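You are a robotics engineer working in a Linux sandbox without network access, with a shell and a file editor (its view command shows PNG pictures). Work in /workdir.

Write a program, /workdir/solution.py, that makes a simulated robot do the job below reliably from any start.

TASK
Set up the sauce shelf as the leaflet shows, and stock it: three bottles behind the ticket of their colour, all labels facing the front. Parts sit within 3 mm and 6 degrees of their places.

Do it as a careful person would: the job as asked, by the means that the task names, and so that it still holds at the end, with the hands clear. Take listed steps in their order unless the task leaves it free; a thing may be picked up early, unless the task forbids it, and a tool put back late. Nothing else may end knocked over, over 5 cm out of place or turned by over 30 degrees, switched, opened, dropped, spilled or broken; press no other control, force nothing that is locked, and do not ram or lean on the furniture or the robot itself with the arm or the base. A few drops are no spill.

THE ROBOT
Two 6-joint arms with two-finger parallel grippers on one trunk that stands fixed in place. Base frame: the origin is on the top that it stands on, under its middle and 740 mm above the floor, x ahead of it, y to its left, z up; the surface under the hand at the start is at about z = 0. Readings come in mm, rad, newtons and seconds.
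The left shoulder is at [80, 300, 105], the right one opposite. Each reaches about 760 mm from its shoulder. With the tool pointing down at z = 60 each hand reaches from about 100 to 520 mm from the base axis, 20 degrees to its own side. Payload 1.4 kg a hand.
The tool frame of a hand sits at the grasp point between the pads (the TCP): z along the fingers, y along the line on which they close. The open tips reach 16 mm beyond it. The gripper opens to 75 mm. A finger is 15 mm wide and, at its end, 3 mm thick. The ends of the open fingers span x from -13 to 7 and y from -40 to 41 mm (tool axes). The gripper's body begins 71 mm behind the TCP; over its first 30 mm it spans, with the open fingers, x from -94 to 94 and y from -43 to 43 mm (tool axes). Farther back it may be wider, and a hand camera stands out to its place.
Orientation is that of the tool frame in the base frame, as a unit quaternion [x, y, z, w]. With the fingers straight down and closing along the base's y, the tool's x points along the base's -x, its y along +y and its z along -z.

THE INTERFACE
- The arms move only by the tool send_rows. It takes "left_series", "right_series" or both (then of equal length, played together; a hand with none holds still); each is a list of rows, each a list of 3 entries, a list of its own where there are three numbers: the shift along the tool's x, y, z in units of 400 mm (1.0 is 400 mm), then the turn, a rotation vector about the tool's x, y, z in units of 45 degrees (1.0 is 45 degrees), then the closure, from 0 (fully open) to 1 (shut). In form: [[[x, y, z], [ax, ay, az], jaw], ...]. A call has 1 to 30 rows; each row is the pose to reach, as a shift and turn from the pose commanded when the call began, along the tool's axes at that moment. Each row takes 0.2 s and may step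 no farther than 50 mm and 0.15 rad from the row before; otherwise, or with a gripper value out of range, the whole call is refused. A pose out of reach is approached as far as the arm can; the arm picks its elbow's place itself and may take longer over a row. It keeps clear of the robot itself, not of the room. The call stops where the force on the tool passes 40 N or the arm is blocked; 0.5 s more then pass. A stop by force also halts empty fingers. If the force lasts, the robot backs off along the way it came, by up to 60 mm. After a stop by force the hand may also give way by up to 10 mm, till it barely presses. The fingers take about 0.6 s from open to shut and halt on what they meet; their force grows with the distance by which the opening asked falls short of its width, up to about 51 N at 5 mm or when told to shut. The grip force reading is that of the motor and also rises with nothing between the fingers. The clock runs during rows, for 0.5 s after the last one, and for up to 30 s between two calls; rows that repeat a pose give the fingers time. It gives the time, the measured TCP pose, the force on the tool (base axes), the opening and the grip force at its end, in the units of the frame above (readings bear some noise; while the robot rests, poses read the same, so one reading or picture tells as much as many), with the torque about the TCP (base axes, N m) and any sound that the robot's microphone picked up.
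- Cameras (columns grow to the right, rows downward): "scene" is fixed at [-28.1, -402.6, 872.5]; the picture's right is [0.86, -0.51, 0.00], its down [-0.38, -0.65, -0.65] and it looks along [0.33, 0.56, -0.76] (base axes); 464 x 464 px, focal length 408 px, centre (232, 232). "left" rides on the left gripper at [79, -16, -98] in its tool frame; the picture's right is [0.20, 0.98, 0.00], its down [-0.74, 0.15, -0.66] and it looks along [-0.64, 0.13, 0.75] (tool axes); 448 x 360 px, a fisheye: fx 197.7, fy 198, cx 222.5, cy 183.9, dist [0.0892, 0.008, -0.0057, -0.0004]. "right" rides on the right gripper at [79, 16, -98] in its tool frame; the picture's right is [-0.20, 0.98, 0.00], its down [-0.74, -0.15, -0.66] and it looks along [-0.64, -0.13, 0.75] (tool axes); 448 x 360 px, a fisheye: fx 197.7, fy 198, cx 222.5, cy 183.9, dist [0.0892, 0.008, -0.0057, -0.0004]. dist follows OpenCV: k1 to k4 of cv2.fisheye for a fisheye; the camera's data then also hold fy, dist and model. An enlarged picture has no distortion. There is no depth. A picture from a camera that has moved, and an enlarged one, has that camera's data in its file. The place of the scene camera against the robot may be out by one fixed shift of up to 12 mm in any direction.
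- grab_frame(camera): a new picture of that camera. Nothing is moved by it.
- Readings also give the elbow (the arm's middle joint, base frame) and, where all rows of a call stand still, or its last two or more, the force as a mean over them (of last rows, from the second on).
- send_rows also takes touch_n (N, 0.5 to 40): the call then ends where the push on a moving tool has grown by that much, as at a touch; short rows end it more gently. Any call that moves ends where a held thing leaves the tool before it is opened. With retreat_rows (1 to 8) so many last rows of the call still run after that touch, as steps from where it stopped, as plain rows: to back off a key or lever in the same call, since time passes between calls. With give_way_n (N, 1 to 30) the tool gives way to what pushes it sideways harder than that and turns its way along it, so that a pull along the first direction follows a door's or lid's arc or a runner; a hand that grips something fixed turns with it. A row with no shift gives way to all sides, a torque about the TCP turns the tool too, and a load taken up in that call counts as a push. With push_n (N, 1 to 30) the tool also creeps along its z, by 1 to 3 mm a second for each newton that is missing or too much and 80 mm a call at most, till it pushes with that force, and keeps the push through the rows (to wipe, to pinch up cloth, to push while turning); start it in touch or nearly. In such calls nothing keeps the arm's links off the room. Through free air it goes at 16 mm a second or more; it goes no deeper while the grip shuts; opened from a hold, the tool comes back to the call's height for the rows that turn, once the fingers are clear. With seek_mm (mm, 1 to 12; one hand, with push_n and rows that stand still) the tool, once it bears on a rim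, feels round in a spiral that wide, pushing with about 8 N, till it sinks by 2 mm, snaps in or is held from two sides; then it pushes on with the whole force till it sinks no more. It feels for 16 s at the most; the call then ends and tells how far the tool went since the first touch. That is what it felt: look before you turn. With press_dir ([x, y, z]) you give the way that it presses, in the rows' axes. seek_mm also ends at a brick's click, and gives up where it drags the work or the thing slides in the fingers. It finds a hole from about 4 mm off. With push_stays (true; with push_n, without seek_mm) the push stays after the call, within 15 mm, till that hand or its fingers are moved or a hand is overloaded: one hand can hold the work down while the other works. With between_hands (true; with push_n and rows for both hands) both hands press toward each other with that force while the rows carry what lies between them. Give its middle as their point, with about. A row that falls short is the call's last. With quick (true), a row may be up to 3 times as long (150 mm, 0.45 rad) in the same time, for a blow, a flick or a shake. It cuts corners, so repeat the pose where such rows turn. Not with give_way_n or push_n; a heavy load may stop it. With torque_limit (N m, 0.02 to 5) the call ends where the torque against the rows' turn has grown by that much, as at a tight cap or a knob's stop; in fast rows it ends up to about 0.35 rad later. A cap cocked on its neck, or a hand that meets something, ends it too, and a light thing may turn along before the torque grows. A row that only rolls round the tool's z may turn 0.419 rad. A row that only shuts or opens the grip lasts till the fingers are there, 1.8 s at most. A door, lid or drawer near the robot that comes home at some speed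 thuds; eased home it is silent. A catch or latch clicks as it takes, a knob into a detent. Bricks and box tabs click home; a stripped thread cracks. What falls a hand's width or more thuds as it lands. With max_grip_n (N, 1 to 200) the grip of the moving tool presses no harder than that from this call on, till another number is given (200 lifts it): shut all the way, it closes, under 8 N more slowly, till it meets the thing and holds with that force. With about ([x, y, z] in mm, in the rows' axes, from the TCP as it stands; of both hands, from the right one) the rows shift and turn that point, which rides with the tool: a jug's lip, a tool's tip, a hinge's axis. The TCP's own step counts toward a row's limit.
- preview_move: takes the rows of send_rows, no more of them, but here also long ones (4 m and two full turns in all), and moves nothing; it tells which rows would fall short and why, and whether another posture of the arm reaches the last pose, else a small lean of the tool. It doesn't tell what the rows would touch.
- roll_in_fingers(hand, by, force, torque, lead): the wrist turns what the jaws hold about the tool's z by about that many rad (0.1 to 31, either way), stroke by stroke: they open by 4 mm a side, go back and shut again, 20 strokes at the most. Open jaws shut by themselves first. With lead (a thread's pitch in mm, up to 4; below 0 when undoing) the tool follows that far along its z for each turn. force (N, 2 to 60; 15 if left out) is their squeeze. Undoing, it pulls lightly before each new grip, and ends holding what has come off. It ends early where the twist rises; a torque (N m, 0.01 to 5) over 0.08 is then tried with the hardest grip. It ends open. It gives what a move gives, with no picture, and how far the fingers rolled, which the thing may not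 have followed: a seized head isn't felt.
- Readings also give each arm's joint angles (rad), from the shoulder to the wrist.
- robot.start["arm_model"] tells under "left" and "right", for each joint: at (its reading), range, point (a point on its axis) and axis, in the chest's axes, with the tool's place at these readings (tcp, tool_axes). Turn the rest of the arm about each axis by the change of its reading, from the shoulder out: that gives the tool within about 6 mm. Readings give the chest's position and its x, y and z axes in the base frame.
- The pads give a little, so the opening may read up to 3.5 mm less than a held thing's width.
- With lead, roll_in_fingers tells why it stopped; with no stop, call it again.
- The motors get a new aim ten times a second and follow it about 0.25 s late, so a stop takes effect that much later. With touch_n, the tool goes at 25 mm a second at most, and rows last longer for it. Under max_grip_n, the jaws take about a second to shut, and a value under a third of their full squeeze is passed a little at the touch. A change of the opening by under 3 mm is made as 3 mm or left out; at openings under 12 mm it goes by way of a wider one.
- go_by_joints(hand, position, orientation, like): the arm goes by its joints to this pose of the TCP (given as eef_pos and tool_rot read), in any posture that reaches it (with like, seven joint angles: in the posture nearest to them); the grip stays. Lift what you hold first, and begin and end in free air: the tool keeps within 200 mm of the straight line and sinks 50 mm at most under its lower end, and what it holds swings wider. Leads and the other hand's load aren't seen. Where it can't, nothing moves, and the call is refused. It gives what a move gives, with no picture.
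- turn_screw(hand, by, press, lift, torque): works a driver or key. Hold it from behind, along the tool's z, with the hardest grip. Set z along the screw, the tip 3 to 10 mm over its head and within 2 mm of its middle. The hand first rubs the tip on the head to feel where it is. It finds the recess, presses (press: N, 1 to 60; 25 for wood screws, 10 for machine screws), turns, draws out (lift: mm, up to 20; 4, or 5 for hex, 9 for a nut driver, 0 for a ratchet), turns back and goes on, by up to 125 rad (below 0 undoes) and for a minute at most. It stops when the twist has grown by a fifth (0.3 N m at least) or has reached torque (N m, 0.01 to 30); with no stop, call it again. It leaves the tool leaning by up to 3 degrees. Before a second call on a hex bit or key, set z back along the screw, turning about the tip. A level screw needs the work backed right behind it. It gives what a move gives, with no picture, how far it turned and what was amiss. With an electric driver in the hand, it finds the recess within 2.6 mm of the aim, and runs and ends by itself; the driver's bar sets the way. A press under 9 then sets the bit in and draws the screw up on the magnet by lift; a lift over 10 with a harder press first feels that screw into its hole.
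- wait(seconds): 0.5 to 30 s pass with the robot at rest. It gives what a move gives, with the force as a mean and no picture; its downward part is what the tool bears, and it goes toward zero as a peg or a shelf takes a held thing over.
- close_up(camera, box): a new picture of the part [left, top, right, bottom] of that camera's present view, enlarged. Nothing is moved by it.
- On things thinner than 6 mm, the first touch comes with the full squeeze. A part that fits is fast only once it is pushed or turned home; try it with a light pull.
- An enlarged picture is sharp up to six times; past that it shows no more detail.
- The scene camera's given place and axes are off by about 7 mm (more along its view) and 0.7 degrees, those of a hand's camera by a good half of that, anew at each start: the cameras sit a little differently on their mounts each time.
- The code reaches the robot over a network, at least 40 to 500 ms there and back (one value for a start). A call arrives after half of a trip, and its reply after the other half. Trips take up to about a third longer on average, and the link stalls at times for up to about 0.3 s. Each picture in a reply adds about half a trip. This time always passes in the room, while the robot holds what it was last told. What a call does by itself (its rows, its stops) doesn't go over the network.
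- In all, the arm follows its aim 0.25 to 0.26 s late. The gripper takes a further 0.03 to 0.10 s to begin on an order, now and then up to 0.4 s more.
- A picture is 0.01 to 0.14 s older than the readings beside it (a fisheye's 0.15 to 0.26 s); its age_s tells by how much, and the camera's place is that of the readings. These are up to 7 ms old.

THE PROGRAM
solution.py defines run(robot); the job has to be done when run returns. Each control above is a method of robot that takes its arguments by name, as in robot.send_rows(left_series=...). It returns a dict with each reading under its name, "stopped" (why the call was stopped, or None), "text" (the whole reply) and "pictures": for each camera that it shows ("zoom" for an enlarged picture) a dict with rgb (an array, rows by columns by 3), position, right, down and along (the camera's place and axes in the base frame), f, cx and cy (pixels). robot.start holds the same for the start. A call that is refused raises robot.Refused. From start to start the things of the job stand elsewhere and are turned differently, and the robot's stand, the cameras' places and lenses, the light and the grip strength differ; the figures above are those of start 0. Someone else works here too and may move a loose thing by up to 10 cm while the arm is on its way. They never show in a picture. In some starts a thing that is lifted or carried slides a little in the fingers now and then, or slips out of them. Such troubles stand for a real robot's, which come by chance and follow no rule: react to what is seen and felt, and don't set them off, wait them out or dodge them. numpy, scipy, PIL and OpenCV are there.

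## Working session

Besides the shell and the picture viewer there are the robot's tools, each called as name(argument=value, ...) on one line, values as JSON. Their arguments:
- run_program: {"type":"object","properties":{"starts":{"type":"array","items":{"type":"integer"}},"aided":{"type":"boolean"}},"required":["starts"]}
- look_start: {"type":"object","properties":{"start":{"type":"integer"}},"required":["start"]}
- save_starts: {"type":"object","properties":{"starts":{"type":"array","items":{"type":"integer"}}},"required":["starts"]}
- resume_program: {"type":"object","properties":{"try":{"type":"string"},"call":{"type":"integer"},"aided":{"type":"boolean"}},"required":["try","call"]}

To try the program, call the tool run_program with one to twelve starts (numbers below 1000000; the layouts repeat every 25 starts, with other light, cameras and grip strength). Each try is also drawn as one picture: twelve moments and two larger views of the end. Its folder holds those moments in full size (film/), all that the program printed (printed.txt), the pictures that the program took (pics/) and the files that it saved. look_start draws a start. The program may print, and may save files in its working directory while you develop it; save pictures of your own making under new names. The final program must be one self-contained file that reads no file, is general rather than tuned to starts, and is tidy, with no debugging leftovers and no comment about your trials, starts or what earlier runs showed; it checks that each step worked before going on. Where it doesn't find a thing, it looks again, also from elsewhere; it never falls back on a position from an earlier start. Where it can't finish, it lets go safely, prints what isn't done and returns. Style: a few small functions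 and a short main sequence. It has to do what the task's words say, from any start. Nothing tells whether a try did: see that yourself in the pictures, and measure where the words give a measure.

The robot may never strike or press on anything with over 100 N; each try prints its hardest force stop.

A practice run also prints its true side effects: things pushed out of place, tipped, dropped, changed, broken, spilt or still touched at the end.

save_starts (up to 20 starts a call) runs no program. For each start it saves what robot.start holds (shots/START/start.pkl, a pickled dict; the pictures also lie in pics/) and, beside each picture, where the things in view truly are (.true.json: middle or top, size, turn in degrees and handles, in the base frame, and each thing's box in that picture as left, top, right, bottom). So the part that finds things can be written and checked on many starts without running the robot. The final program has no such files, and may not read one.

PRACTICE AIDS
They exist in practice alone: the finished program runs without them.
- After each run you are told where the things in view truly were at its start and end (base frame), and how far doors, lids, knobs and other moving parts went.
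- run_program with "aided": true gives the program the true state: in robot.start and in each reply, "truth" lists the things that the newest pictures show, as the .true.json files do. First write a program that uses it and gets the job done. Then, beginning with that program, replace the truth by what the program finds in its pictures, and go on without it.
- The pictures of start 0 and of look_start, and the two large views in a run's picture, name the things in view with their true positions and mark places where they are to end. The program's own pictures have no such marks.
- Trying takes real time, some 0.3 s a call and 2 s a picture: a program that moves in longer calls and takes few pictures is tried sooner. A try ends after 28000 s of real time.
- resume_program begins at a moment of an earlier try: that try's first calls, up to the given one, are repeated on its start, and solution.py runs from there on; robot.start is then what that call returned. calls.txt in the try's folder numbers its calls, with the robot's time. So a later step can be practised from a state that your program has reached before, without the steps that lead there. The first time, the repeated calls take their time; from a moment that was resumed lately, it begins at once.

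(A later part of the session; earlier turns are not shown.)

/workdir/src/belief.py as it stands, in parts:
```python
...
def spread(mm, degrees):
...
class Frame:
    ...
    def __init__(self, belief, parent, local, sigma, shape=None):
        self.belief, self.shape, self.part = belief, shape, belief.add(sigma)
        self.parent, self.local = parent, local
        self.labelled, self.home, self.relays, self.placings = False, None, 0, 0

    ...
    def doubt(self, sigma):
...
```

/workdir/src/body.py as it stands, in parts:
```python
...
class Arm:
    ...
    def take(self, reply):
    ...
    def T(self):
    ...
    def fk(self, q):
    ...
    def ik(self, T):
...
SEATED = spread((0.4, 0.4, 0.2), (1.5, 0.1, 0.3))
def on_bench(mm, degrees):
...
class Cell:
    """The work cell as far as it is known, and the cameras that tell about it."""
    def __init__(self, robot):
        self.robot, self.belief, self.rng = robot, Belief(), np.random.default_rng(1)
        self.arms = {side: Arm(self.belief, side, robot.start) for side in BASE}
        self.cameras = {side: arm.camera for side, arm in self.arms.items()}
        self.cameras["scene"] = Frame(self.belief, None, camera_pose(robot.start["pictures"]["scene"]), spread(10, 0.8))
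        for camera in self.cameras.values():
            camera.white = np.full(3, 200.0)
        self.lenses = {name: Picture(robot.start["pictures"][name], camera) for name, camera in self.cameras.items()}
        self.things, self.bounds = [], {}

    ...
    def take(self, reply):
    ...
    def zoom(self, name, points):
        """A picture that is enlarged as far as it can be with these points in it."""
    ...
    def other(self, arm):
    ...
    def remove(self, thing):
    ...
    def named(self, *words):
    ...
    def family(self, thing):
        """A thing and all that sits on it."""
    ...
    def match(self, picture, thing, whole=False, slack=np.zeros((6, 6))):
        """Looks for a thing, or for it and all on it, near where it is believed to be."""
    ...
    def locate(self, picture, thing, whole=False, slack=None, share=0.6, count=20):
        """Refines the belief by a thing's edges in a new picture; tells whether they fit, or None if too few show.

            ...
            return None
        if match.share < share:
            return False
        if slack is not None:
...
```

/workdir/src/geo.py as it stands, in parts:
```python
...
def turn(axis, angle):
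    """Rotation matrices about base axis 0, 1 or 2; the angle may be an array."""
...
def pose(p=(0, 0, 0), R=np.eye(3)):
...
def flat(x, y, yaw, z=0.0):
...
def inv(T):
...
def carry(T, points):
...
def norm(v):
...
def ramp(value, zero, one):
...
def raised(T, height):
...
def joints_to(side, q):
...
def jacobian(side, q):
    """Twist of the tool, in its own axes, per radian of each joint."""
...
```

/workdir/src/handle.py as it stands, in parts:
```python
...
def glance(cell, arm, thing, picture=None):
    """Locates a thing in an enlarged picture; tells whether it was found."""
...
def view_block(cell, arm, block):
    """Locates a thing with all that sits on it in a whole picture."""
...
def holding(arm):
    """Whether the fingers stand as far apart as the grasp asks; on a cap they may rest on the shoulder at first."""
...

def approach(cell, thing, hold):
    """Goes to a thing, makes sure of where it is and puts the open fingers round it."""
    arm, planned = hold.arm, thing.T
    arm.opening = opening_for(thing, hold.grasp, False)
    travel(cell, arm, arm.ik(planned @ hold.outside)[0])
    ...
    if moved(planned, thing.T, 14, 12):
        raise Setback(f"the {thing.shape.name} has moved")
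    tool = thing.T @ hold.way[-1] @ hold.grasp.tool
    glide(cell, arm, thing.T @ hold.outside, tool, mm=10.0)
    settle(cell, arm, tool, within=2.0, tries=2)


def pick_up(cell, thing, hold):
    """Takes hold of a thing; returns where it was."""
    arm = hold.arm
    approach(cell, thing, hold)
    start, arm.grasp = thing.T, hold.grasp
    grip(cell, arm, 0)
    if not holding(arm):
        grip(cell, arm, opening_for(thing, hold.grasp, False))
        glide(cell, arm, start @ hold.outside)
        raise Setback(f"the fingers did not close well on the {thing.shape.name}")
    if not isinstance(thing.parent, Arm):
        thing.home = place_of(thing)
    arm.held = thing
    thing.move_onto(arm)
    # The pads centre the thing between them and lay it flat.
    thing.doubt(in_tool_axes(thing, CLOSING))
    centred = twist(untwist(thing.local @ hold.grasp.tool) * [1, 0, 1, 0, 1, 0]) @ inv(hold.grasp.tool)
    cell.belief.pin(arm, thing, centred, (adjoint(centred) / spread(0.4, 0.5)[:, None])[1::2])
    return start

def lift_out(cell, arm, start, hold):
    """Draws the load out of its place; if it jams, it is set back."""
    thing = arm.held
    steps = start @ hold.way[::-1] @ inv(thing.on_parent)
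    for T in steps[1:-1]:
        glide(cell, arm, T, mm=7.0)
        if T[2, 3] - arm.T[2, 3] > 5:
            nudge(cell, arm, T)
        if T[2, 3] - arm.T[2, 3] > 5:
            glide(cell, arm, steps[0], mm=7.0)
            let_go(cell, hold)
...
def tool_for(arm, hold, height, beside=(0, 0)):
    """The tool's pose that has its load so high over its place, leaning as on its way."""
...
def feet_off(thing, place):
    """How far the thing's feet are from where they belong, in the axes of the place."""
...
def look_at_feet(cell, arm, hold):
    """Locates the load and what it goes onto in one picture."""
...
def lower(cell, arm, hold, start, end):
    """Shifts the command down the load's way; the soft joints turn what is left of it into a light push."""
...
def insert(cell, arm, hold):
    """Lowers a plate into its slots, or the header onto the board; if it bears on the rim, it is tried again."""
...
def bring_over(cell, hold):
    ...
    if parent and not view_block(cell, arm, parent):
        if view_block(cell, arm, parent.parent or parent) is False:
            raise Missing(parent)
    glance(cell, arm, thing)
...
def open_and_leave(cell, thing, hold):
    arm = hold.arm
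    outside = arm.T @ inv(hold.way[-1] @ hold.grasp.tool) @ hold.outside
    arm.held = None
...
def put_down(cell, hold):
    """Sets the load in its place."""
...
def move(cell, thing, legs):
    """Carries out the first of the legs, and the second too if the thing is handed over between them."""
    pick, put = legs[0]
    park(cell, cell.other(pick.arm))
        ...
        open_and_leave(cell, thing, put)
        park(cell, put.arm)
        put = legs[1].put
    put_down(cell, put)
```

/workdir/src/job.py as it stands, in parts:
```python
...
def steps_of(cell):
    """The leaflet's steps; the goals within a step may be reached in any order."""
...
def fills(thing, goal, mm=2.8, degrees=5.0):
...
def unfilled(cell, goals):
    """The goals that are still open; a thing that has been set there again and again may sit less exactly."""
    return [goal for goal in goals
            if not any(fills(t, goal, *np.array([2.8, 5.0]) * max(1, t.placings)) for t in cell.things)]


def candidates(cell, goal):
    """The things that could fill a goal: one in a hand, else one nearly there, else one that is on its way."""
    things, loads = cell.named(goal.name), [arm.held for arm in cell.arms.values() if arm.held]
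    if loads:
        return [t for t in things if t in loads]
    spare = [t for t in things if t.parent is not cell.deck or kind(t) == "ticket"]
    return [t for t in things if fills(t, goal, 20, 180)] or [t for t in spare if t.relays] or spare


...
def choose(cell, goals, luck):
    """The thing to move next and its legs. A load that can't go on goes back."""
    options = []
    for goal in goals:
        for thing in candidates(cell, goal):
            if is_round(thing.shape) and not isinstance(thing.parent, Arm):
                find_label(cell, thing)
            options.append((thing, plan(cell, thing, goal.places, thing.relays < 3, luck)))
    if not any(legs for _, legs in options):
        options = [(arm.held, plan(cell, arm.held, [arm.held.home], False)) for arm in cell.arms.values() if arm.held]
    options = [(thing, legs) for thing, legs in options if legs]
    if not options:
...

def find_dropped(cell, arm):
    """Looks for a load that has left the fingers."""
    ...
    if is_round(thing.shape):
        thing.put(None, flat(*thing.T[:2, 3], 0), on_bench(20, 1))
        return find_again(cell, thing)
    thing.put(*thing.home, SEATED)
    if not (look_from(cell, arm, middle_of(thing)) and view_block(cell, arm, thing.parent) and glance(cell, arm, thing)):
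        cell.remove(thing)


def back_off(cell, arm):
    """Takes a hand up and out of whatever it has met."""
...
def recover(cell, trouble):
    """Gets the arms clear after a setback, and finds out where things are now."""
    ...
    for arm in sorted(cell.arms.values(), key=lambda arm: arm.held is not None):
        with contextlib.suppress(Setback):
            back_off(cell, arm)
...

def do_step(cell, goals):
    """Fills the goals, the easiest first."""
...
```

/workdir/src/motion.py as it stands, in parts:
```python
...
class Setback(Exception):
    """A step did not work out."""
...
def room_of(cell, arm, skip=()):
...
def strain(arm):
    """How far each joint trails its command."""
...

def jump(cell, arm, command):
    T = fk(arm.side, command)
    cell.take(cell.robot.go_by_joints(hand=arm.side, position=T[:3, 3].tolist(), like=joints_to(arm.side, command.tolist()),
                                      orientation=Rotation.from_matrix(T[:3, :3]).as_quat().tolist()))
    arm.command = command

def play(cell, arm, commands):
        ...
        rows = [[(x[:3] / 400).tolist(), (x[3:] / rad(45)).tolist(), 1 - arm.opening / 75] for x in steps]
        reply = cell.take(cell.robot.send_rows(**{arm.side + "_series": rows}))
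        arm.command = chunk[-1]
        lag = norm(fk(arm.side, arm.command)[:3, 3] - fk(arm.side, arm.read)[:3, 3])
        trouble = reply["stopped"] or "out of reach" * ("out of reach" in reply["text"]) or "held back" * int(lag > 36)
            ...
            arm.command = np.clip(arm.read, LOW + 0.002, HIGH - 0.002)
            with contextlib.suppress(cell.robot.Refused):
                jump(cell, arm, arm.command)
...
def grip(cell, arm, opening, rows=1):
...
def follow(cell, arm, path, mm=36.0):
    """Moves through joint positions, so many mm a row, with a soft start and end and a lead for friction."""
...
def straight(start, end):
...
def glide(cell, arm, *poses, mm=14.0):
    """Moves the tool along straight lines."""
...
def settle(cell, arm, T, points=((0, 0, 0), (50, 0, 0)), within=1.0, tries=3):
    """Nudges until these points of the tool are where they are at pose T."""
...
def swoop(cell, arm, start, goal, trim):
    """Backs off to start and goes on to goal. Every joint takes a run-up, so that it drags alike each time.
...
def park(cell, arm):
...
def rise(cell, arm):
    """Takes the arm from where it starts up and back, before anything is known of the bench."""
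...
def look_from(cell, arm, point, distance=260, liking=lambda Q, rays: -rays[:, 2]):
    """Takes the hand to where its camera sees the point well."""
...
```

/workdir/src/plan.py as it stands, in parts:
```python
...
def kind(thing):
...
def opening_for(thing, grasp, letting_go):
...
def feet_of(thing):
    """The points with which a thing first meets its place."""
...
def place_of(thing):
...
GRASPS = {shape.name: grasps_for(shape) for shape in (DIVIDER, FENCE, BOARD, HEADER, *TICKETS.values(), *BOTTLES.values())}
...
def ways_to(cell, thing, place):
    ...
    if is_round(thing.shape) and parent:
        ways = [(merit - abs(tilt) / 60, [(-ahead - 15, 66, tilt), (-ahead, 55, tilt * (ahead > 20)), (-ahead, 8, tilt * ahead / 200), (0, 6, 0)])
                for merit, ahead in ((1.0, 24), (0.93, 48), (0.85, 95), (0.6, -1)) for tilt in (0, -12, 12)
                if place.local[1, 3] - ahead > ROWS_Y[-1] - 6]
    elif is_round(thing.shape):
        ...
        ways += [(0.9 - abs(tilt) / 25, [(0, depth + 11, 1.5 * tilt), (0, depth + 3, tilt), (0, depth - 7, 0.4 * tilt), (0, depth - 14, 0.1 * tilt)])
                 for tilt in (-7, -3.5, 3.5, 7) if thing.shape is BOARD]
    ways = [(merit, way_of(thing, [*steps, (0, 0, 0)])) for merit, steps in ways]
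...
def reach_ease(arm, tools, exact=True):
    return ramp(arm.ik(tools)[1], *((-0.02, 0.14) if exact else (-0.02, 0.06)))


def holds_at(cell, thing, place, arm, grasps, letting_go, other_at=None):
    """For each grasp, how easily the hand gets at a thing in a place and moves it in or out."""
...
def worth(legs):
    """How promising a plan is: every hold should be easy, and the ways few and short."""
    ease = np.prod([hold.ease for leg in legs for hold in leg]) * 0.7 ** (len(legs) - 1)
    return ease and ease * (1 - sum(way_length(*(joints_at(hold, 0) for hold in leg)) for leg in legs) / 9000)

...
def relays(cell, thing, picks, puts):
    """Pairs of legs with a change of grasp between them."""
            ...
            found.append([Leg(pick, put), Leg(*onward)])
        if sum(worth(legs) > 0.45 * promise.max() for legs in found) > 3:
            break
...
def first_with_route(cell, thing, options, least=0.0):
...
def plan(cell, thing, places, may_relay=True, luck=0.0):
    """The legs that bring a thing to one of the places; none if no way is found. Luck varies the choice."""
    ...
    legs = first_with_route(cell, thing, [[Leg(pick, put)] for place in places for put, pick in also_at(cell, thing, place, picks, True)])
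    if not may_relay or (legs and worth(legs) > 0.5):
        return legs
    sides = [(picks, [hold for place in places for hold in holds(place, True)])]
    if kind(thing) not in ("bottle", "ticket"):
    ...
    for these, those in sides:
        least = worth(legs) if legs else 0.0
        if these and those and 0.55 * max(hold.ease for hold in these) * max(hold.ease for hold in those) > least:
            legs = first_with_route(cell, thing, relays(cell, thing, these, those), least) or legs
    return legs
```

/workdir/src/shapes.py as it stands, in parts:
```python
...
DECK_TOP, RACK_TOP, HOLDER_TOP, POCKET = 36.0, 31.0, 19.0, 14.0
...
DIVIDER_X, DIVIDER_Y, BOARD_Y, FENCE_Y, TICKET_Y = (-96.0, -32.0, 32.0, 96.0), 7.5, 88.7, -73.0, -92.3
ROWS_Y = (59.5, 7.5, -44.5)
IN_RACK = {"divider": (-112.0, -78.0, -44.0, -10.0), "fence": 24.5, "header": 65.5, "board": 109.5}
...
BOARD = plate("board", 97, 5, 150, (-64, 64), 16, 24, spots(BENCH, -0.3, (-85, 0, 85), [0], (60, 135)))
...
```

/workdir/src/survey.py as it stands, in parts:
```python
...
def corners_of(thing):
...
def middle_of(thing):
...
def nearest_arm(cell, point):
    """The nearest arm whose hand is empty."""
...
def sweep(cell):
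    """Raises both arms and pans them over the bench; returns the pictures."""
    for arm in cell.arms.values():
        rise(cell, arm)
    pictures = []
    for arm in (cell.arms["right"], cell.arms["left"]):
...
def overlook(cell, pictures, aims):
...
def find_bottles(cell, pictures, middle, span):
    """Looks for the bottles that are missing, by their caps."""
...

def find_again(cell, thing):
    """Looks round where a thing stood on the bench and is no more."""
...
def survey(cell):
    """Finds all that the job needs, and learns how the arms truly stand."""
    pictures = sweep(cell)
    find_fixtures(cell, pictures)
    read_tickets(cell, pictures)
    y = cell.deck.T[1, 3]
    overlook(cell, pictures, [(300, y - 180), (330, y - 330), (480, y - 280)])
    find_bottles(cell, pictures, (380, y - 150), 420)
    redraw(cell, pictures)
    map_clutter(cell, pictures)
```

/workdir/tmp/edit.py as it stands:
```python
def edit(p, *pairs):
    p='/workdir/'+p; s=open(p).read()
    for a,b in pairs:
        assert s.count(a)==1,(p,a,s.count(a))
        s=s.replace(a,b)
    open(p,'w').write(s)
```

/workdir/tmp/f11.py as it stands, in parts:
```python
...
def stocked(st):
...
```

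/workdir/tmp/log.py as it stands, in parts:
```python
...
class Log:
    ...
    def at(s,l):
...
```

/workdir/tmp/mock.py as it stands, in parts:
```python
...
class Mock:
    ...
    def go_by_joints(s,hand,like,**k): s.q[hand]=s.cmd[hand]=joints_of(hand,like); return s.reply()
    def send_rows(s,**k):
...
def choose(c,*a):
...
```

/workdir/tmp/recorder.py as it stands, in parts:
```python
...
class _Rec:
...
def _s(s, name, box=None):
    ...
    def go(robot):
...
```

View /workdir/tmp/a.png

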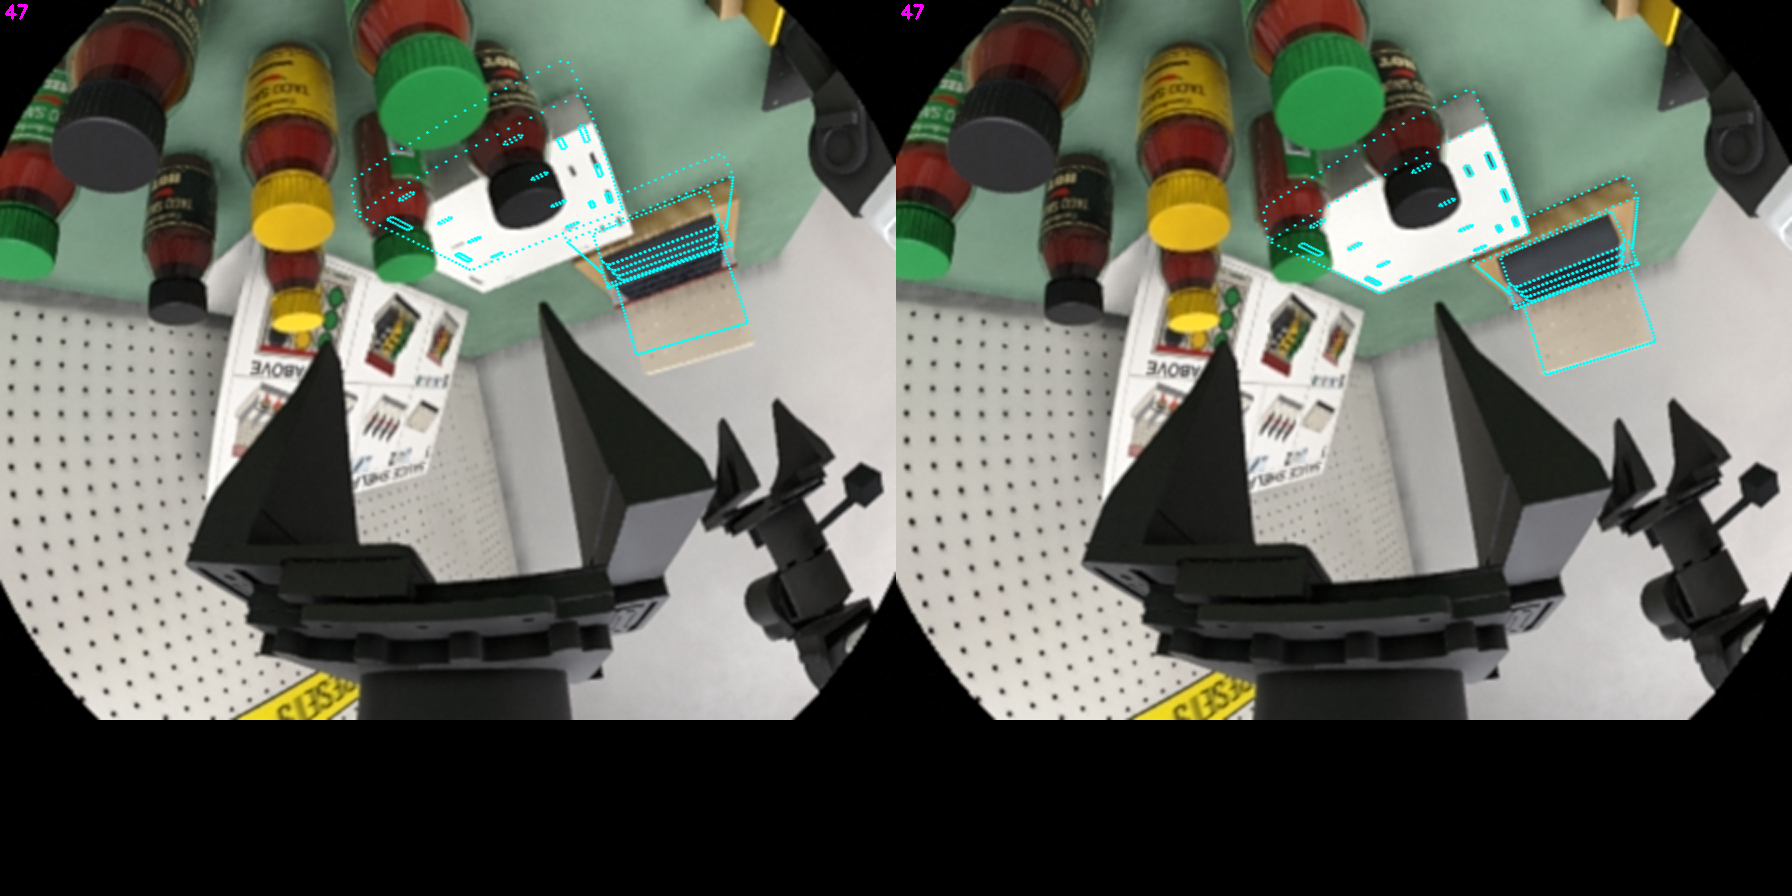

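```bash
cd /workdir && python - <<'EOF'
import sys; sys.path.insert(0,'tmp')
from edit import edit
edit('src/body.py',("        if match.share < share:\n","        if match.share < share - 0.1 * ramp(match.count, 100, 300):\n"))
edit('src/belief.py',("self.labelled, self.home, self.relays, self.placings = False, None, 0, 0",
 "self.labelled, self.done, self.home = False, False, None\n        self.relays = self.placings = self.setbacks = 0"))
edit('src/shapes.py',("ROWS_Y = (59.5, 7.5, -44.5)","ROWS_Y = (58.5, 7.0, -44.5)"))
edit('src/motion.py',("lag = norm(fk(arm.side, arm.command)[:3, 3] - fk(arm.side, arm.read)[:3, 3])","lag = norm(jacobian(arm.side, arm.q)[:3] @ strain(arm))"))
edit('src/plan.py',
("""        ways = [(merit - abs(tilt) / 60, [(-ahead - 15, 66, tilt), (-ahead, 55, tilt * (ahead > 20)), (-ahead, 8, tilt * ahead / 200), (0, 6, 0)])
""","""        ways = [(merit - abs(tilt) / 60, [(-ahead - 15, 66, tilt), (-ahead, 55, tilt * (ahead > 20)),
                                          (-ahead, 10, tilt * ahead / 200), (-min(ahead, 4), 9, 0)])
"""),
("for tilt in (-7, -3.5, 3.5, 7) if thing.shape is BOARD]","for tilt in (-7, -3.5, -2, 2, 3.5, 7) if thing.shape is BOARD and (parent == \"rack\" or tilt * place.local[0, 0] < 3)]"),
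("""    return ramp(arm.ik(tools)[1], *((-0.02, 0.14) if exact else (-0.02, 0.06)))
""","""    \"\"\"How well the arm gets to tool poses; for exact work it should not be nearly straight.\"\"\"
    Q, margin = arm.ik(tools)
    return np.minimum(ramp(margin, -0.02, 0.14), ramp(Q[..., 2], 0.5, 1.25).clip(0.12)) if exact else ramp(margin, -0.02, 0.06)
"""),
("""    \"\"\"How promising a plan is: every hold should be easy, and the ways few and short.\"\"\"
    ease = np.prod([hold.ease for leg in legs for hold in leg]) * 0.7 ** (len(legs) - 1)
""","""    \"\"\"How promising a plan is: every hold should be easy, the last above all, and the ways few and short.\"\"\"
    ease = np.sqrt(np.prod([hold.ease for leg in legs for hold in leg]) * legs[-1].put.ease) * 0.7 ** (len(legs) - 1)
"""),
("worth(legs) > 0.45 * promise.max()","worth(legs) > 0.45 * promise.max() ** 0.75"),
("""    if not may_relay or (legs and worth(legs) > 0.5):
        return legs
""","""    least = worth(legs) * 0.5 ** thing.setbacks if legs else 0.0
    if not may_relay or least > 0.5:
        return legs
"""),
("""        least = worth(legs) if legs else 0.0
        if these and those and 0.55 * max(hold.ease for hold in these) * max(hold.ease for hold in those) > least:
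            legs = first_with_route(cell, thing, relays(cell, thing, these, those), least) or legs
""","""        if these and those and 0.55 * max(hold.ease for hold in these) ** 0.5 * max(hold.ease for hold in those) > least:
            better = first_with_route(cell, thing, relays(cell, thing, these, those), least)
            legs, least = (better, worth(better)) if better else (legs, least)
"""))
edit('src/handle.py',
('''def approach(cell, thing, hold):
    """Goes to a thing, makes sure of where it is and puts the open fingers round it."""
    arm, planned = hold.arm, thing.T
''','''def go_and_see(cell, thing, hold):
    """Takes the open hand to just outside a thing, and makes sure of where that is."""
    arm, planned = hold.arm, thing.T
'''),
('''        raise Setback(f"the {thing.shape.name} has moved")
    tool = thing.T @ hold.way[-1] @ hold.grasp.tool
    glide(cell, arm, thing.T @ hold.outside, tool, mm=10.0)
    settle(cell, arm, tool, within=2.0, tries=2)


def pick_up(cell, thing, hold):
    """Takes hold of a thing; returns where it was."""
    arm = hold.arm
    approach(cell, thing, hold)
    start, arm.grasp = thing.T, hold.grasp
    grip(cell, arm, 0)
    if not holding(arm):
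        grip(cell, arm, opening_for(thing, hold.grasp, False))
        glide(cell, arm, start @ hold.outside)
        raise Setback(f"the fingers did not close well on the {thing.shape.name}")
''','''        raise Setback(f"the {thing.shape.name} has moved")


def close_on(cell, thing, hold):
    arm, tool = hold.arm, thing.T @ hold.grasp.tool
    glide(cell, arm, thing.T @ hold.outside, tool, mm=10.0)
    settle(cell, arm, tool, within=2.0, tries=2)
    arm.grasp = hold.grasp
    grip(cell, arm, 0)
    if not holding(arm):
        grip(cell, arm, opening_for(thing, hold.grasp, False))
        glide(cell, arm, thing.T @ hold.outside)
        raise Setback(f"the fingers did not close well on the {thing.shape.name}")


def pick_up(cell, thing, hold):
    """Takes hold of a thing; returns where it was."""
    go_and_see(cell, thing, hold)
    close_on(cell, thing, hold)
    arm, start = hold.arm, thing.T
'''),
('''    thing = arm.held
    for _ in range(3 if hold.place.parent else 0):
        look_at_feet(cell, arm, hold)
        if abs(feet_off(thing, hold.place)[:, :2]).max() < 1.2:
            break
        settle(cell, arm, tool_for(arm, hold, 5.0), carry(thing.on_parent, feet_of(thing)), 1.0, 3)
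    glide(cell, arm, tool_for(arm, hold, -4.0), mm=3.0)
''','''    thing, trim = arm.held, 0.0
    for attempt in range(5 if hold.place.parent else 0):
        beside = (0, 0 if attempt else hold.way[-2, 1, 3])
        trim = swoop(cell, arm, tool_for(arm, hold, 9, beside), tool_for(arm, hold, 4, beside), trim)
        if attempt < 2:
            look_at_feet(cell, arm, hold)
        if (abs(feet_off(thing, hold.place).mean(0) - (0, 0, 4)) < (1.3, 1.0, 3)).all():
            break
    lower(cell, arm, hold, min(feet_off(thing, hold.place)[:, 2].mean(), 15), -4.0)
'''),
('''        if view_block(cell, arm, parent.parent or parent) is False:
''','''        if view_block(cell, arm, parent.parent or parent) is False and not thing.setbacks:
'''),
("inv(hold.way[-1] @ hold.grasp.tool)","inv(hold.grasp.tool)"),
('''    """Carries out the first of the legs, and the second too if the thing is handed over between them."""
''','''    """Carries out the first of the legs; if it ends in the air, the other hand takes the thing over."""
'''),
('''        park(cell, put.arm)
        put = legs[1].put
    put_down(cell, put)
''','''        park(cell, put.arm)
    else:
        put_down(cell, put)
'''))
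EOF
cat tmp/mock.py
```

```text
"""dry run of set_up with a kinematic robot and no vision: python tmp/mock.py layouts"""
import sys; sys.path.insert(0,'/workdir/tmp')
from f2 import *
import job,handle,body,motion
class Mock:
    class Refused(Exception): pass
    def __init__(s,c): s.c=c; s.cmd={k:a.read.copy() for k,a in c.arms.items()}; s.q=dict(s.cmd); s.gap={k:75. for k in BASE}; s.n=0; s.rows=0; s.pics=0; s.worst=[0,0]
    def reply(s):
        s.n+=1; r={'stopped':None,'text':''}
        for k in BASE: r[k+'_joint angles']=joints_to(k,s.q[k]); r[k+'_finger_gap']=s.gap[k]
        return r
    def go_by_joints(s,hand,like,**k): s.q[hand]=s.cmd[hand]=joints_of(hand,like); return s.reply()
    def send_rows(s,**k):
        (n,rows),=k.items(); h=n[:-7]; T0=last=fk(h,s.cmd[h]); assert 1<=len(rows)<=30; s.rows+=len(rows); json.dumps(rows)
        for a,b,j in rows:
            T=T0@twist(np.r_[np.array(a)*400,np.array(b)*rad(45)]); x=untwist(inv(last)@T); last=T; assert 0<=j<=1
            a=s.c.arms[h]; q=ik(h,T)[0]; q=q-(commands_for(a,q+a.error)-q); f=DRAG*s.c.rng.uniform(.8,1.2,6); s.q[h]=np.clip(s.q[h],q-f,q+f)
            s.worst=np.maximum(s.worst,[norm(x[:3]),norm(x[3:])])
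        s.cmd[h]=ik(h,T)[0]; s.gap[h]=75*(1-j) if j<1 else s.c.arms[h].grasp.width-.5
        return s.reply()
    def grab_frame(s,camera,box=None):
        s.pics+=1; p=s.start['pictures'][camera]; return {'pictures':{camera:p,'zoom':p}}
    close_up=grab_frame
body.Cell.locate=lambda *a,**k:True
handle.read_label=lambda *a:True
_c=job.choose
def choose(c,*a):
    t,legs=_c(c,*a); OUT.append(kind(t)[0].upper()+desc(legs,t)); return t,legs
job.choose=choose
if os.environ.get('V'):
    _l=handle.lower
    def lower(c,a,h,x,y):
        print('before',feet_off(a.held,h.place)[[0,-1]].round(1).tolist(),a.q.round(2)); _l(c,a,h,x,y); print(y,feet_off(a.held,h.place)[[0,-1]].round(1).tolist(),a.q.round(2))
    handle.lower=lower
for st in map(int,sys.argv[1:]):
    c=world(st); m=Mock(c); m.start=c.robot.start; c.robot=m; OUT=[]; t0=time.time(); c.belief.P*=0.01
    for a in c.arms.values(): a.command=a.read
    for b in c.named('bottle'): b.labelled=True
    try: job.set_up(c)
    except Setback as e: OUT.append('FAILED '+str(e))
    print(st,' '.join(OUT),'calls',m.n,'rows',m.rows,'pics',m.pics,m.worst.round(3),f'{time.time()-t0:.0f}s',flush=True)
```

```bash
cd /workdir && python - <<'EOF'
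import sys; sys.path.insert(0,'tmp')
from edit import edit
s=open('src/job.py').read()
tail=s[s.index('def do_step(cell, goals):'):]
edit('src/job.py',
('''            if not any(fills(t, goal, *np.array([2.8, 5.0]) * max(1, t.placings)) for t in cell.things)]
''','''            if not any(fills(t, goal, *np.array([2.8, 5.0]) * max(1, t.placings, 2 * t.done)) for t in cell.things)]
'''),
('''    spare = [t for t in things if t.parent is not cell.deck or kind(t) == "ticket"]
    return [t for t in things if fills(t, goal, 20, 180)] or [t for t in spare if t.relays] or spare
''','''    spare = [t for t in things if not t.done and (t.parent is not cell.deck or kind(t) != "divider")]
    return [t for t in things if fills(t, goal, 20, 180)] or [t for t in spare if t.relays or t.parent is cell.deck] or spare
'''),
('''    options = []
    for goal in goals:
''','''    options = []
    for goal in goals:
        if goal.name.endswith("bottle") and not candidates(cell, goal) and not loads_of(cell):
            search_bottles(cell, [])
'''),
('''    things, loads = cell.named(goal.name), [arm.held for arm in cell.arms.values() if arm.held]
    if loads:
        return [t for t in things if t in loads]
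''','''    things = cell.named(goal.name)
    if loads_of(cell):
        return [t for t in things if t in loads_of(cell)]
'''),
('''def candidates(cell, goal):''','''def loads_of(cell):
    return [arm.held for arm in cell.arms.values() if arm.held]


def candidates(cell, goal):'''),
('''        options = [(arm.held, plan(cell, arm.held, [arm.held.home], False)) for arm in cell.arms.values() if arm.held]
''','''        options = [(thing, plan(cell, thing, [thing.home], False)) for thing in loads_of(cell)]
'''),
('''        thing.put(None, flat(*thing.T[:2, 3], 0), on_bench(20, 1))
        return find_again(cell, thing)
''','''        x, y, _ = at(inv(cell.deck.T), thing.T[:3, 3])
        thing.put(cell.deck, flat(x, y, 0, DECK_TOP), spread((8, 12, 0.5), (0.1, 0.1, 1)))
        thing.labelled = False
        if max(abs(x), abs(y)) > 110 or not look_at(cell, arm, thing):
            thing.put(None, flat(*thing.T[:2, 3], 0), on_bench(20, 1))
            find_again(cell, thing)
        return
'''),
('''    if not (look_from(cell, arm, middle_of(thing)) and view_block(cell, arm, thing.parent) and glance(cell, arm, thing)):
        cell.remove(thing)
''','''    if not look_at(cell, arm, thing):
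        cell.remove(thing)
'''),
('''def find_dropped(cell, arm):''','''def look_at(cell, arm, thing):
    """Looks from above at a thing that sits on a block; tells whether it is there."""
    if not look_from(cell, arm, middle_of(thing), 240):
        return False
    view_block(cell, arm, thing.parent)
    return glance(cell, arm, thing)


def find_dropped(cell, arm):'''),
(tail,'''def persist(cell, action, tries):
    """Does something; after a setback it gets clear and tries again. The action is told how often it has failed."""
    for setbacks in range(tries):
        try:
            return action(setbacks)
        except Setback as trouble:
            recover(cell, trouble)
            if setbacks == tries - 1:
                raise


def advance(cell, goals, setbacks):
    """Moves one thing to its goal, or toward it."""
    if unfilled(cell, goals):
        thing, legs = choose(cell, unfilled(cell, goals), min(0.2 * setbacks, 0.6))
        try:
            move(cell, thing, legs)
        except Setback:
            thing.setbacks += thing in loads_of(cell)
            raise
        thing.setbacks = 0
        thing.relays += len(legs) > 1 or legs[0].put.place is thing.home
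        thing.placings += any(fills(thing, goal, 20, 180) for goal in goals)


def set_up(cell):
    """Takes the leaflet's steps in their order, each until it is seen to be done."""
    for goals in steps_of(cell):
        for _ in range(10 * len(goals)):
            persist(cell, lambda setbacks: advance(cell, goals, setbacks), 7)
        if unfilled(cell, goals):
            raise Setback(f"the {unfilled(cell, goals)[0].name} does not stay in its place")
        for thing in cell.things:
            thing.done |= any(fills(thing, goal, 20, 180) for goal in goals)


def straighten(cell, setbacks):
    """Sets the board upright by its header, if it has come to lean in its slots."""
    (board,), (header,) = cell.named("board"), cell.named("header")
    holds = [h for arm in cell.arms.values() for h in holds_at(cell, header, place_of(header), arm, GRASPS["header"], False)]
    hold = max(holds, key=lambda hold: hold.ease * cell.rng.uniform(0.6 ** setbacks, 1))
    if not hold.ease:
        raise Setback("the header is out of reach")
    park(cell, cell.other(hold.arm))
    for _ in range(3):
        board.doubt(spread(0, (2, 0, 0)))
        go_and_see(cell, header, hold)
        view_block(cell, hold.arm, cell.deck)
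        if abs(at(inv(cell.deck.T), middle_of(header))[1] - BOARD_Y) < 1.6:
            return
        close_on(cell, header, hold)
        lean = at(inv(cell.deck.T), hold.arm.T[:3, 3])[1] - BOARD_Y
        settle(cell, hold.arm, pose(-lean * cell.deck.T[:3, 1]) @ hold.arm.T, [(0, 0, 0)])
        board.put(cell.deck, board.local, SEATED)
        open_and_leave(cell, header, hold)


def review(cell):
    """Looks the shelf over from two sides."""
    point = at(cell.deck.T, (0, 0, 100))
    for angle in (-0.6, 0.6):
        arm, ahead = nearest_arm(cell, point), cell.deck.T[:3, :3] @ turn(2, angle)[:, 1]
        if look_from(cell, arm, point, 280, lambda Q, rays: 2 * rays @ ahead - rays[:, 2]) and view_block(cell, arm, cell.deck):
            picture = cell.zoom(arm.side, np.vstack([corners_of(thing) for thing in cell.family(cell.deck)]))
            for thing in cell.family(cell.deck)[1:]:
                glance(cell, arm, thing, picture)


def lay_down(cell, arm):
    """Puts a load back; failing that, lowers it as far as there is room and lets go."""
    with contextlib.suppress(Setback):
        for leg in plan(cell, arm.held, [arm.held.home], False):
            put_down(cell, leg.put)
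    if arm.held:
        Q, margin = arm.ik(np.array([raised(arm.T, height) for height in range(0, -300, -5)]))
        follow(cell, arm, Q[:max(1, np.argmin((margin > 0) & (room_of(cell, arm)(Q) > -3)))], 8.0)
        cell.remove(arm.held)
        arm.held = None
        grip(cell, arm, arm.gap + 12)
        back_off(cell, arm)


def stand_down(cell):
    """Ends with both hands empty and clear, and tells what is not done."""
    for arm in sorted(cell.arms.values(), key=lambda arm: arm.held is None):
        with contextlib.suppress(Setback):
            if arm.held:
                lay_down(cell, arm)
            park(cell, arm)
    left = [goal.name for goals in steps_of(cell) for goal in unfilled(cell, goals)]
    print("Not in place: " + ", ".join(left) if left else "The shelf is set up and stocked.")


def run(robot):
    cell = Cell(robot)
    try:
        for arm in cell.arms.values():
            rise(cell, arm)
        persist(cell, lambda setbacks: survey(cell), 3)
        set_up(cell)
        persist(cell, lambda setbacks: straighten(cell, setbacks), 3)
        review(cell)
        set_up(cell)
    except Setback as trouble:
        print("Given up:", trouble)
    stand_down(cell)
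'''))
edit('src/survey.py',
('''    """Raises both arms and pans them over the bench; returns the pictures."""
    for arm in cell.arms.values():
        rise(cell, arm)
''','''    """Pans both raised arms over the bench; returns the pictures."""
'''),
('''    pictures = sweep(cell)
''','''    cell.things, pictures = [], sweep(cell)
'''),
('''    y = cell.deck.T[1, 3]
    overlook(cell, pictures, [(300, y - 180), (330, y - 330), (480, y - 280)])
    find_bottles(cell, pictures, (380, y - 150), 420)
''','''    search_bottles(cell, pictures)
'''),
('''def find_again(cell, thing):''','''def search_bottles(cell, pictures):
    """Looks for bottles all over the bench beside the deck."""
    y = cell.deck.T[1, 3]
    overlook(cell, pictures, [(300, y - 180), (330, y - 330), (480, y - 280)])
    find_bottles(cell, pictures, (380, y - 150), 420)


def find_again(cell, thing):'''))
edit('src/body.py',("self.things, self.bounds = [], {}","self.things, self.bounds, self.deck = [], {}, None"))
edit('src/motion.py',
('''    cell.take(cell.robot.go_by_joints(hand=arm.side, position=T[:3, 3].tolist(), like=joints_to(arm.side, command.tolist()),
                                      orientation=Rotation.from_matrix(T[:3, :3]).as_quat().tolist()))
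''','''    order(cell, cell.robot.go_by_joints, hand=arm.side, position=T[:3, 3].tolist(), like=joints_to(arm.side, command.tolist()),
          orientation=Rotation.from_matrix(T[:3, :3]).as_quat().tolist())
'''),
('''def jump(cell, arm, command):''','''def order(cell, control, **arguments):
    try:
        return cell.take(control(**arguments))
    except cell.robot.Refused as why:
        raise Setback(f"a move was refused ({why})") from why


def jump(cell, arm, command):'''),
("reply = cell.take(cell.robot.send_rows(**{arm.side + \"_series\": rows}))","reply = order(cell, cell.robot.send_rows, **{arm.side + \"_series\": rows})"),
("contextlib.suppress(cell.robot.Refused)","contextlib.suppress(Setback)"))
edit('tmp/mock.py',("""    try: job.set_up(c)
""","""    if os.environ.get('N'):
        import itertools; _s=getattr(job,'_s',job.steps_of); job._s=_s; job.steps_of=lambda c:itertools.islice(_s(c),int(os.environ['N']))
    try:
        job.set_up(c)
        if not os.environ.get('N'): job.straighten(c,0); job.review(c); job.set_up(c); job.stand_down(c)
"""))
EOF
grep -n "def desc" -A8 tmp/f2.py; cd tmp && (N=3 timeout 560 python mock.py $(seq 0 12) > m1.txt 2>&1 & N=3 timeout 560 python mock.py $(seq 13 24) > m2.txt 2>&1; wait); cat m1.txt m2.txt | sed -E 's/ D[^ ]*//g; s/ calls.*\]//' | cut -c1-330
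```

```text
26:def desc(legs,t):
27-    if not legs: return 'NONE'
28-    f=lambda m:f"{m.pick.arm.side[0].upper()}l{lean(m.pick.grasp.tool):.0f}"+('' if kind(t)=='bottle' else 'E' if m.pick.grasp.width>40 else f"x{m.pick.grasp.tool[0,3]:.0f}")+(f"z{m.pick.grasp.tool[2,3]:.0f}" if kind(t)=='board' else '')
29-    return f"{legs[0].pick.ease:.2f}"[1:]+'>'.join(map(f,legs))+f"{legs[-1].put.ease:.2f}"[1:]
30-def do(c,t,places,o):
31-    legs=plan(c,t,places); o.append(desc(legs,t))
32-    t.put(*(legs[-1].put.place if legs else places[0]),np.zeros(6)); return legs
33-def both(p,*xyz): return [Place(p,flat(xyz[0],xyz[1],xyz[2]+a,xyz[3])) for a in(0,np.pi)]
34-if __name__=='__main__':
0 B.71Ll10x-29z95.71 H.85Ll40x-31>Rl70x31.77 H.00Rl70x30.77 11s
1 B.91Ll50x0z120.89 H.89Ll60x0.75 9s
2 B.62Ll-30x-85z65.49 H.94Ll40x0>Rl80x61.63 H.00Rl80x61.63 10s
3 B.96Ll30x0z120.96 H.94Ll40x0>Rl80x61.63 H.00Rl80x61.63 10s
4 B.91Ll50x0z120.86 H.89Ll60x0.27 9s
5 B.72Ll10x29z95.73 H.81Ll-10x31>Rl80x-61.66 H.00Rl80x-61.66 16s
6 B.96Ll30x0z120.96 H.73Ll50x-61>Rl60x0.88 H.00Rl60x0.88 11s
7 B.19Ll-10x-85z95.53 H.92Ll-0x0>Rl90x90.21 H.00Rl90x89.16 21s
8 B.48Ll10x29z95.62 H.94Ll40x0>Rl70x61.68 H.00Rl70x61.68 10s
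9 B.94Ll40x0z120.88 H.91Ll50x0.86 8s
10 B.53Ll10x29z95.61 H.85Ll40x-31>Rl70x31.77 H.00Rl70x30.77 14s
11 B.96Ll30x0z120.92 H.91Ll50x0.91 8s
12 B.89Ll50x0z120.73 H.89Ll20x-31>Rl80x61.66 H.00Rl80x61.66 9s
13 B.89Ll60x0z140.77 H.90Ll10x-31>Rl90x61.63 H.00Rl90x61.63 9s
14 B.94Ll40x0z120.94 H.96Ll30x0.95 9s
15 B.88Ll40x0z120.92 H.35Ll30x-90.66 11s
16 B.94Ll40x0z120.88 H.73Ll50x-61>Rl60x0.89 H.00Rl60x-0.89 13s
17 B.96Ll30x0z120.96 H.96Ll30x0.92 10s
18 B.66Ll60x0z140.23 H.96Ll30x0>Rl80x61.47 H.00Rl80x61.47 12s
19 B.62Ll-30x-85z65.49 H.98Ll20x0>Rl80x90.57 H.00Rl80x89.57 10s
20 B.91Ll50x0z120.86 H.94Ll40x0>Rl70x61.68 H.00Rl70x61.68 11s
21 B.71Ll10x-29z95.71 H.91Ll50x0>Rl60x61.70 H.00Rl60x61.70 12s
Setback: no way was found to bring the board to its place
Setback: no way was found to bring the board to its place
Setback: no way was found to bring the board to its place
Setback: no way was found to bring the board to its place
Setback: no way was found to bring the board to its place
Setback: no way was found to bring the board to its place
Setback: no way was found to bring the board to its place
22 FAILED no way was found to bring the board to its place 12s
23 B.89Ll50x0z120.91 H.96Ll30x0.96 9s
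24 B.91Ll50x0z120.86 H.87Ll30x-31>Rl80x61.66 H.00Rl80x61.66 9s
```

```bash
cd /workdir && ls && wc -l src/* && ls runs | tail -20 && cat build.py
```

```text
build.py
old
pics
runs
shots
solution.py
src
start0
tmp
      0 src/__pycache__
     90 src/belief.py
    200 src/body.py
    158 src/geo.py
    235 src/handle.py
    230 src/job.py
     79 src/label.py
    170 src/motion.py
    256 src/plan.py
    142 src/room.py
    143 src/shapes.py
    264 src/sight.py
    275 src/survey.py
   2242 totalwc: src/__pycache__: Is a directory
```

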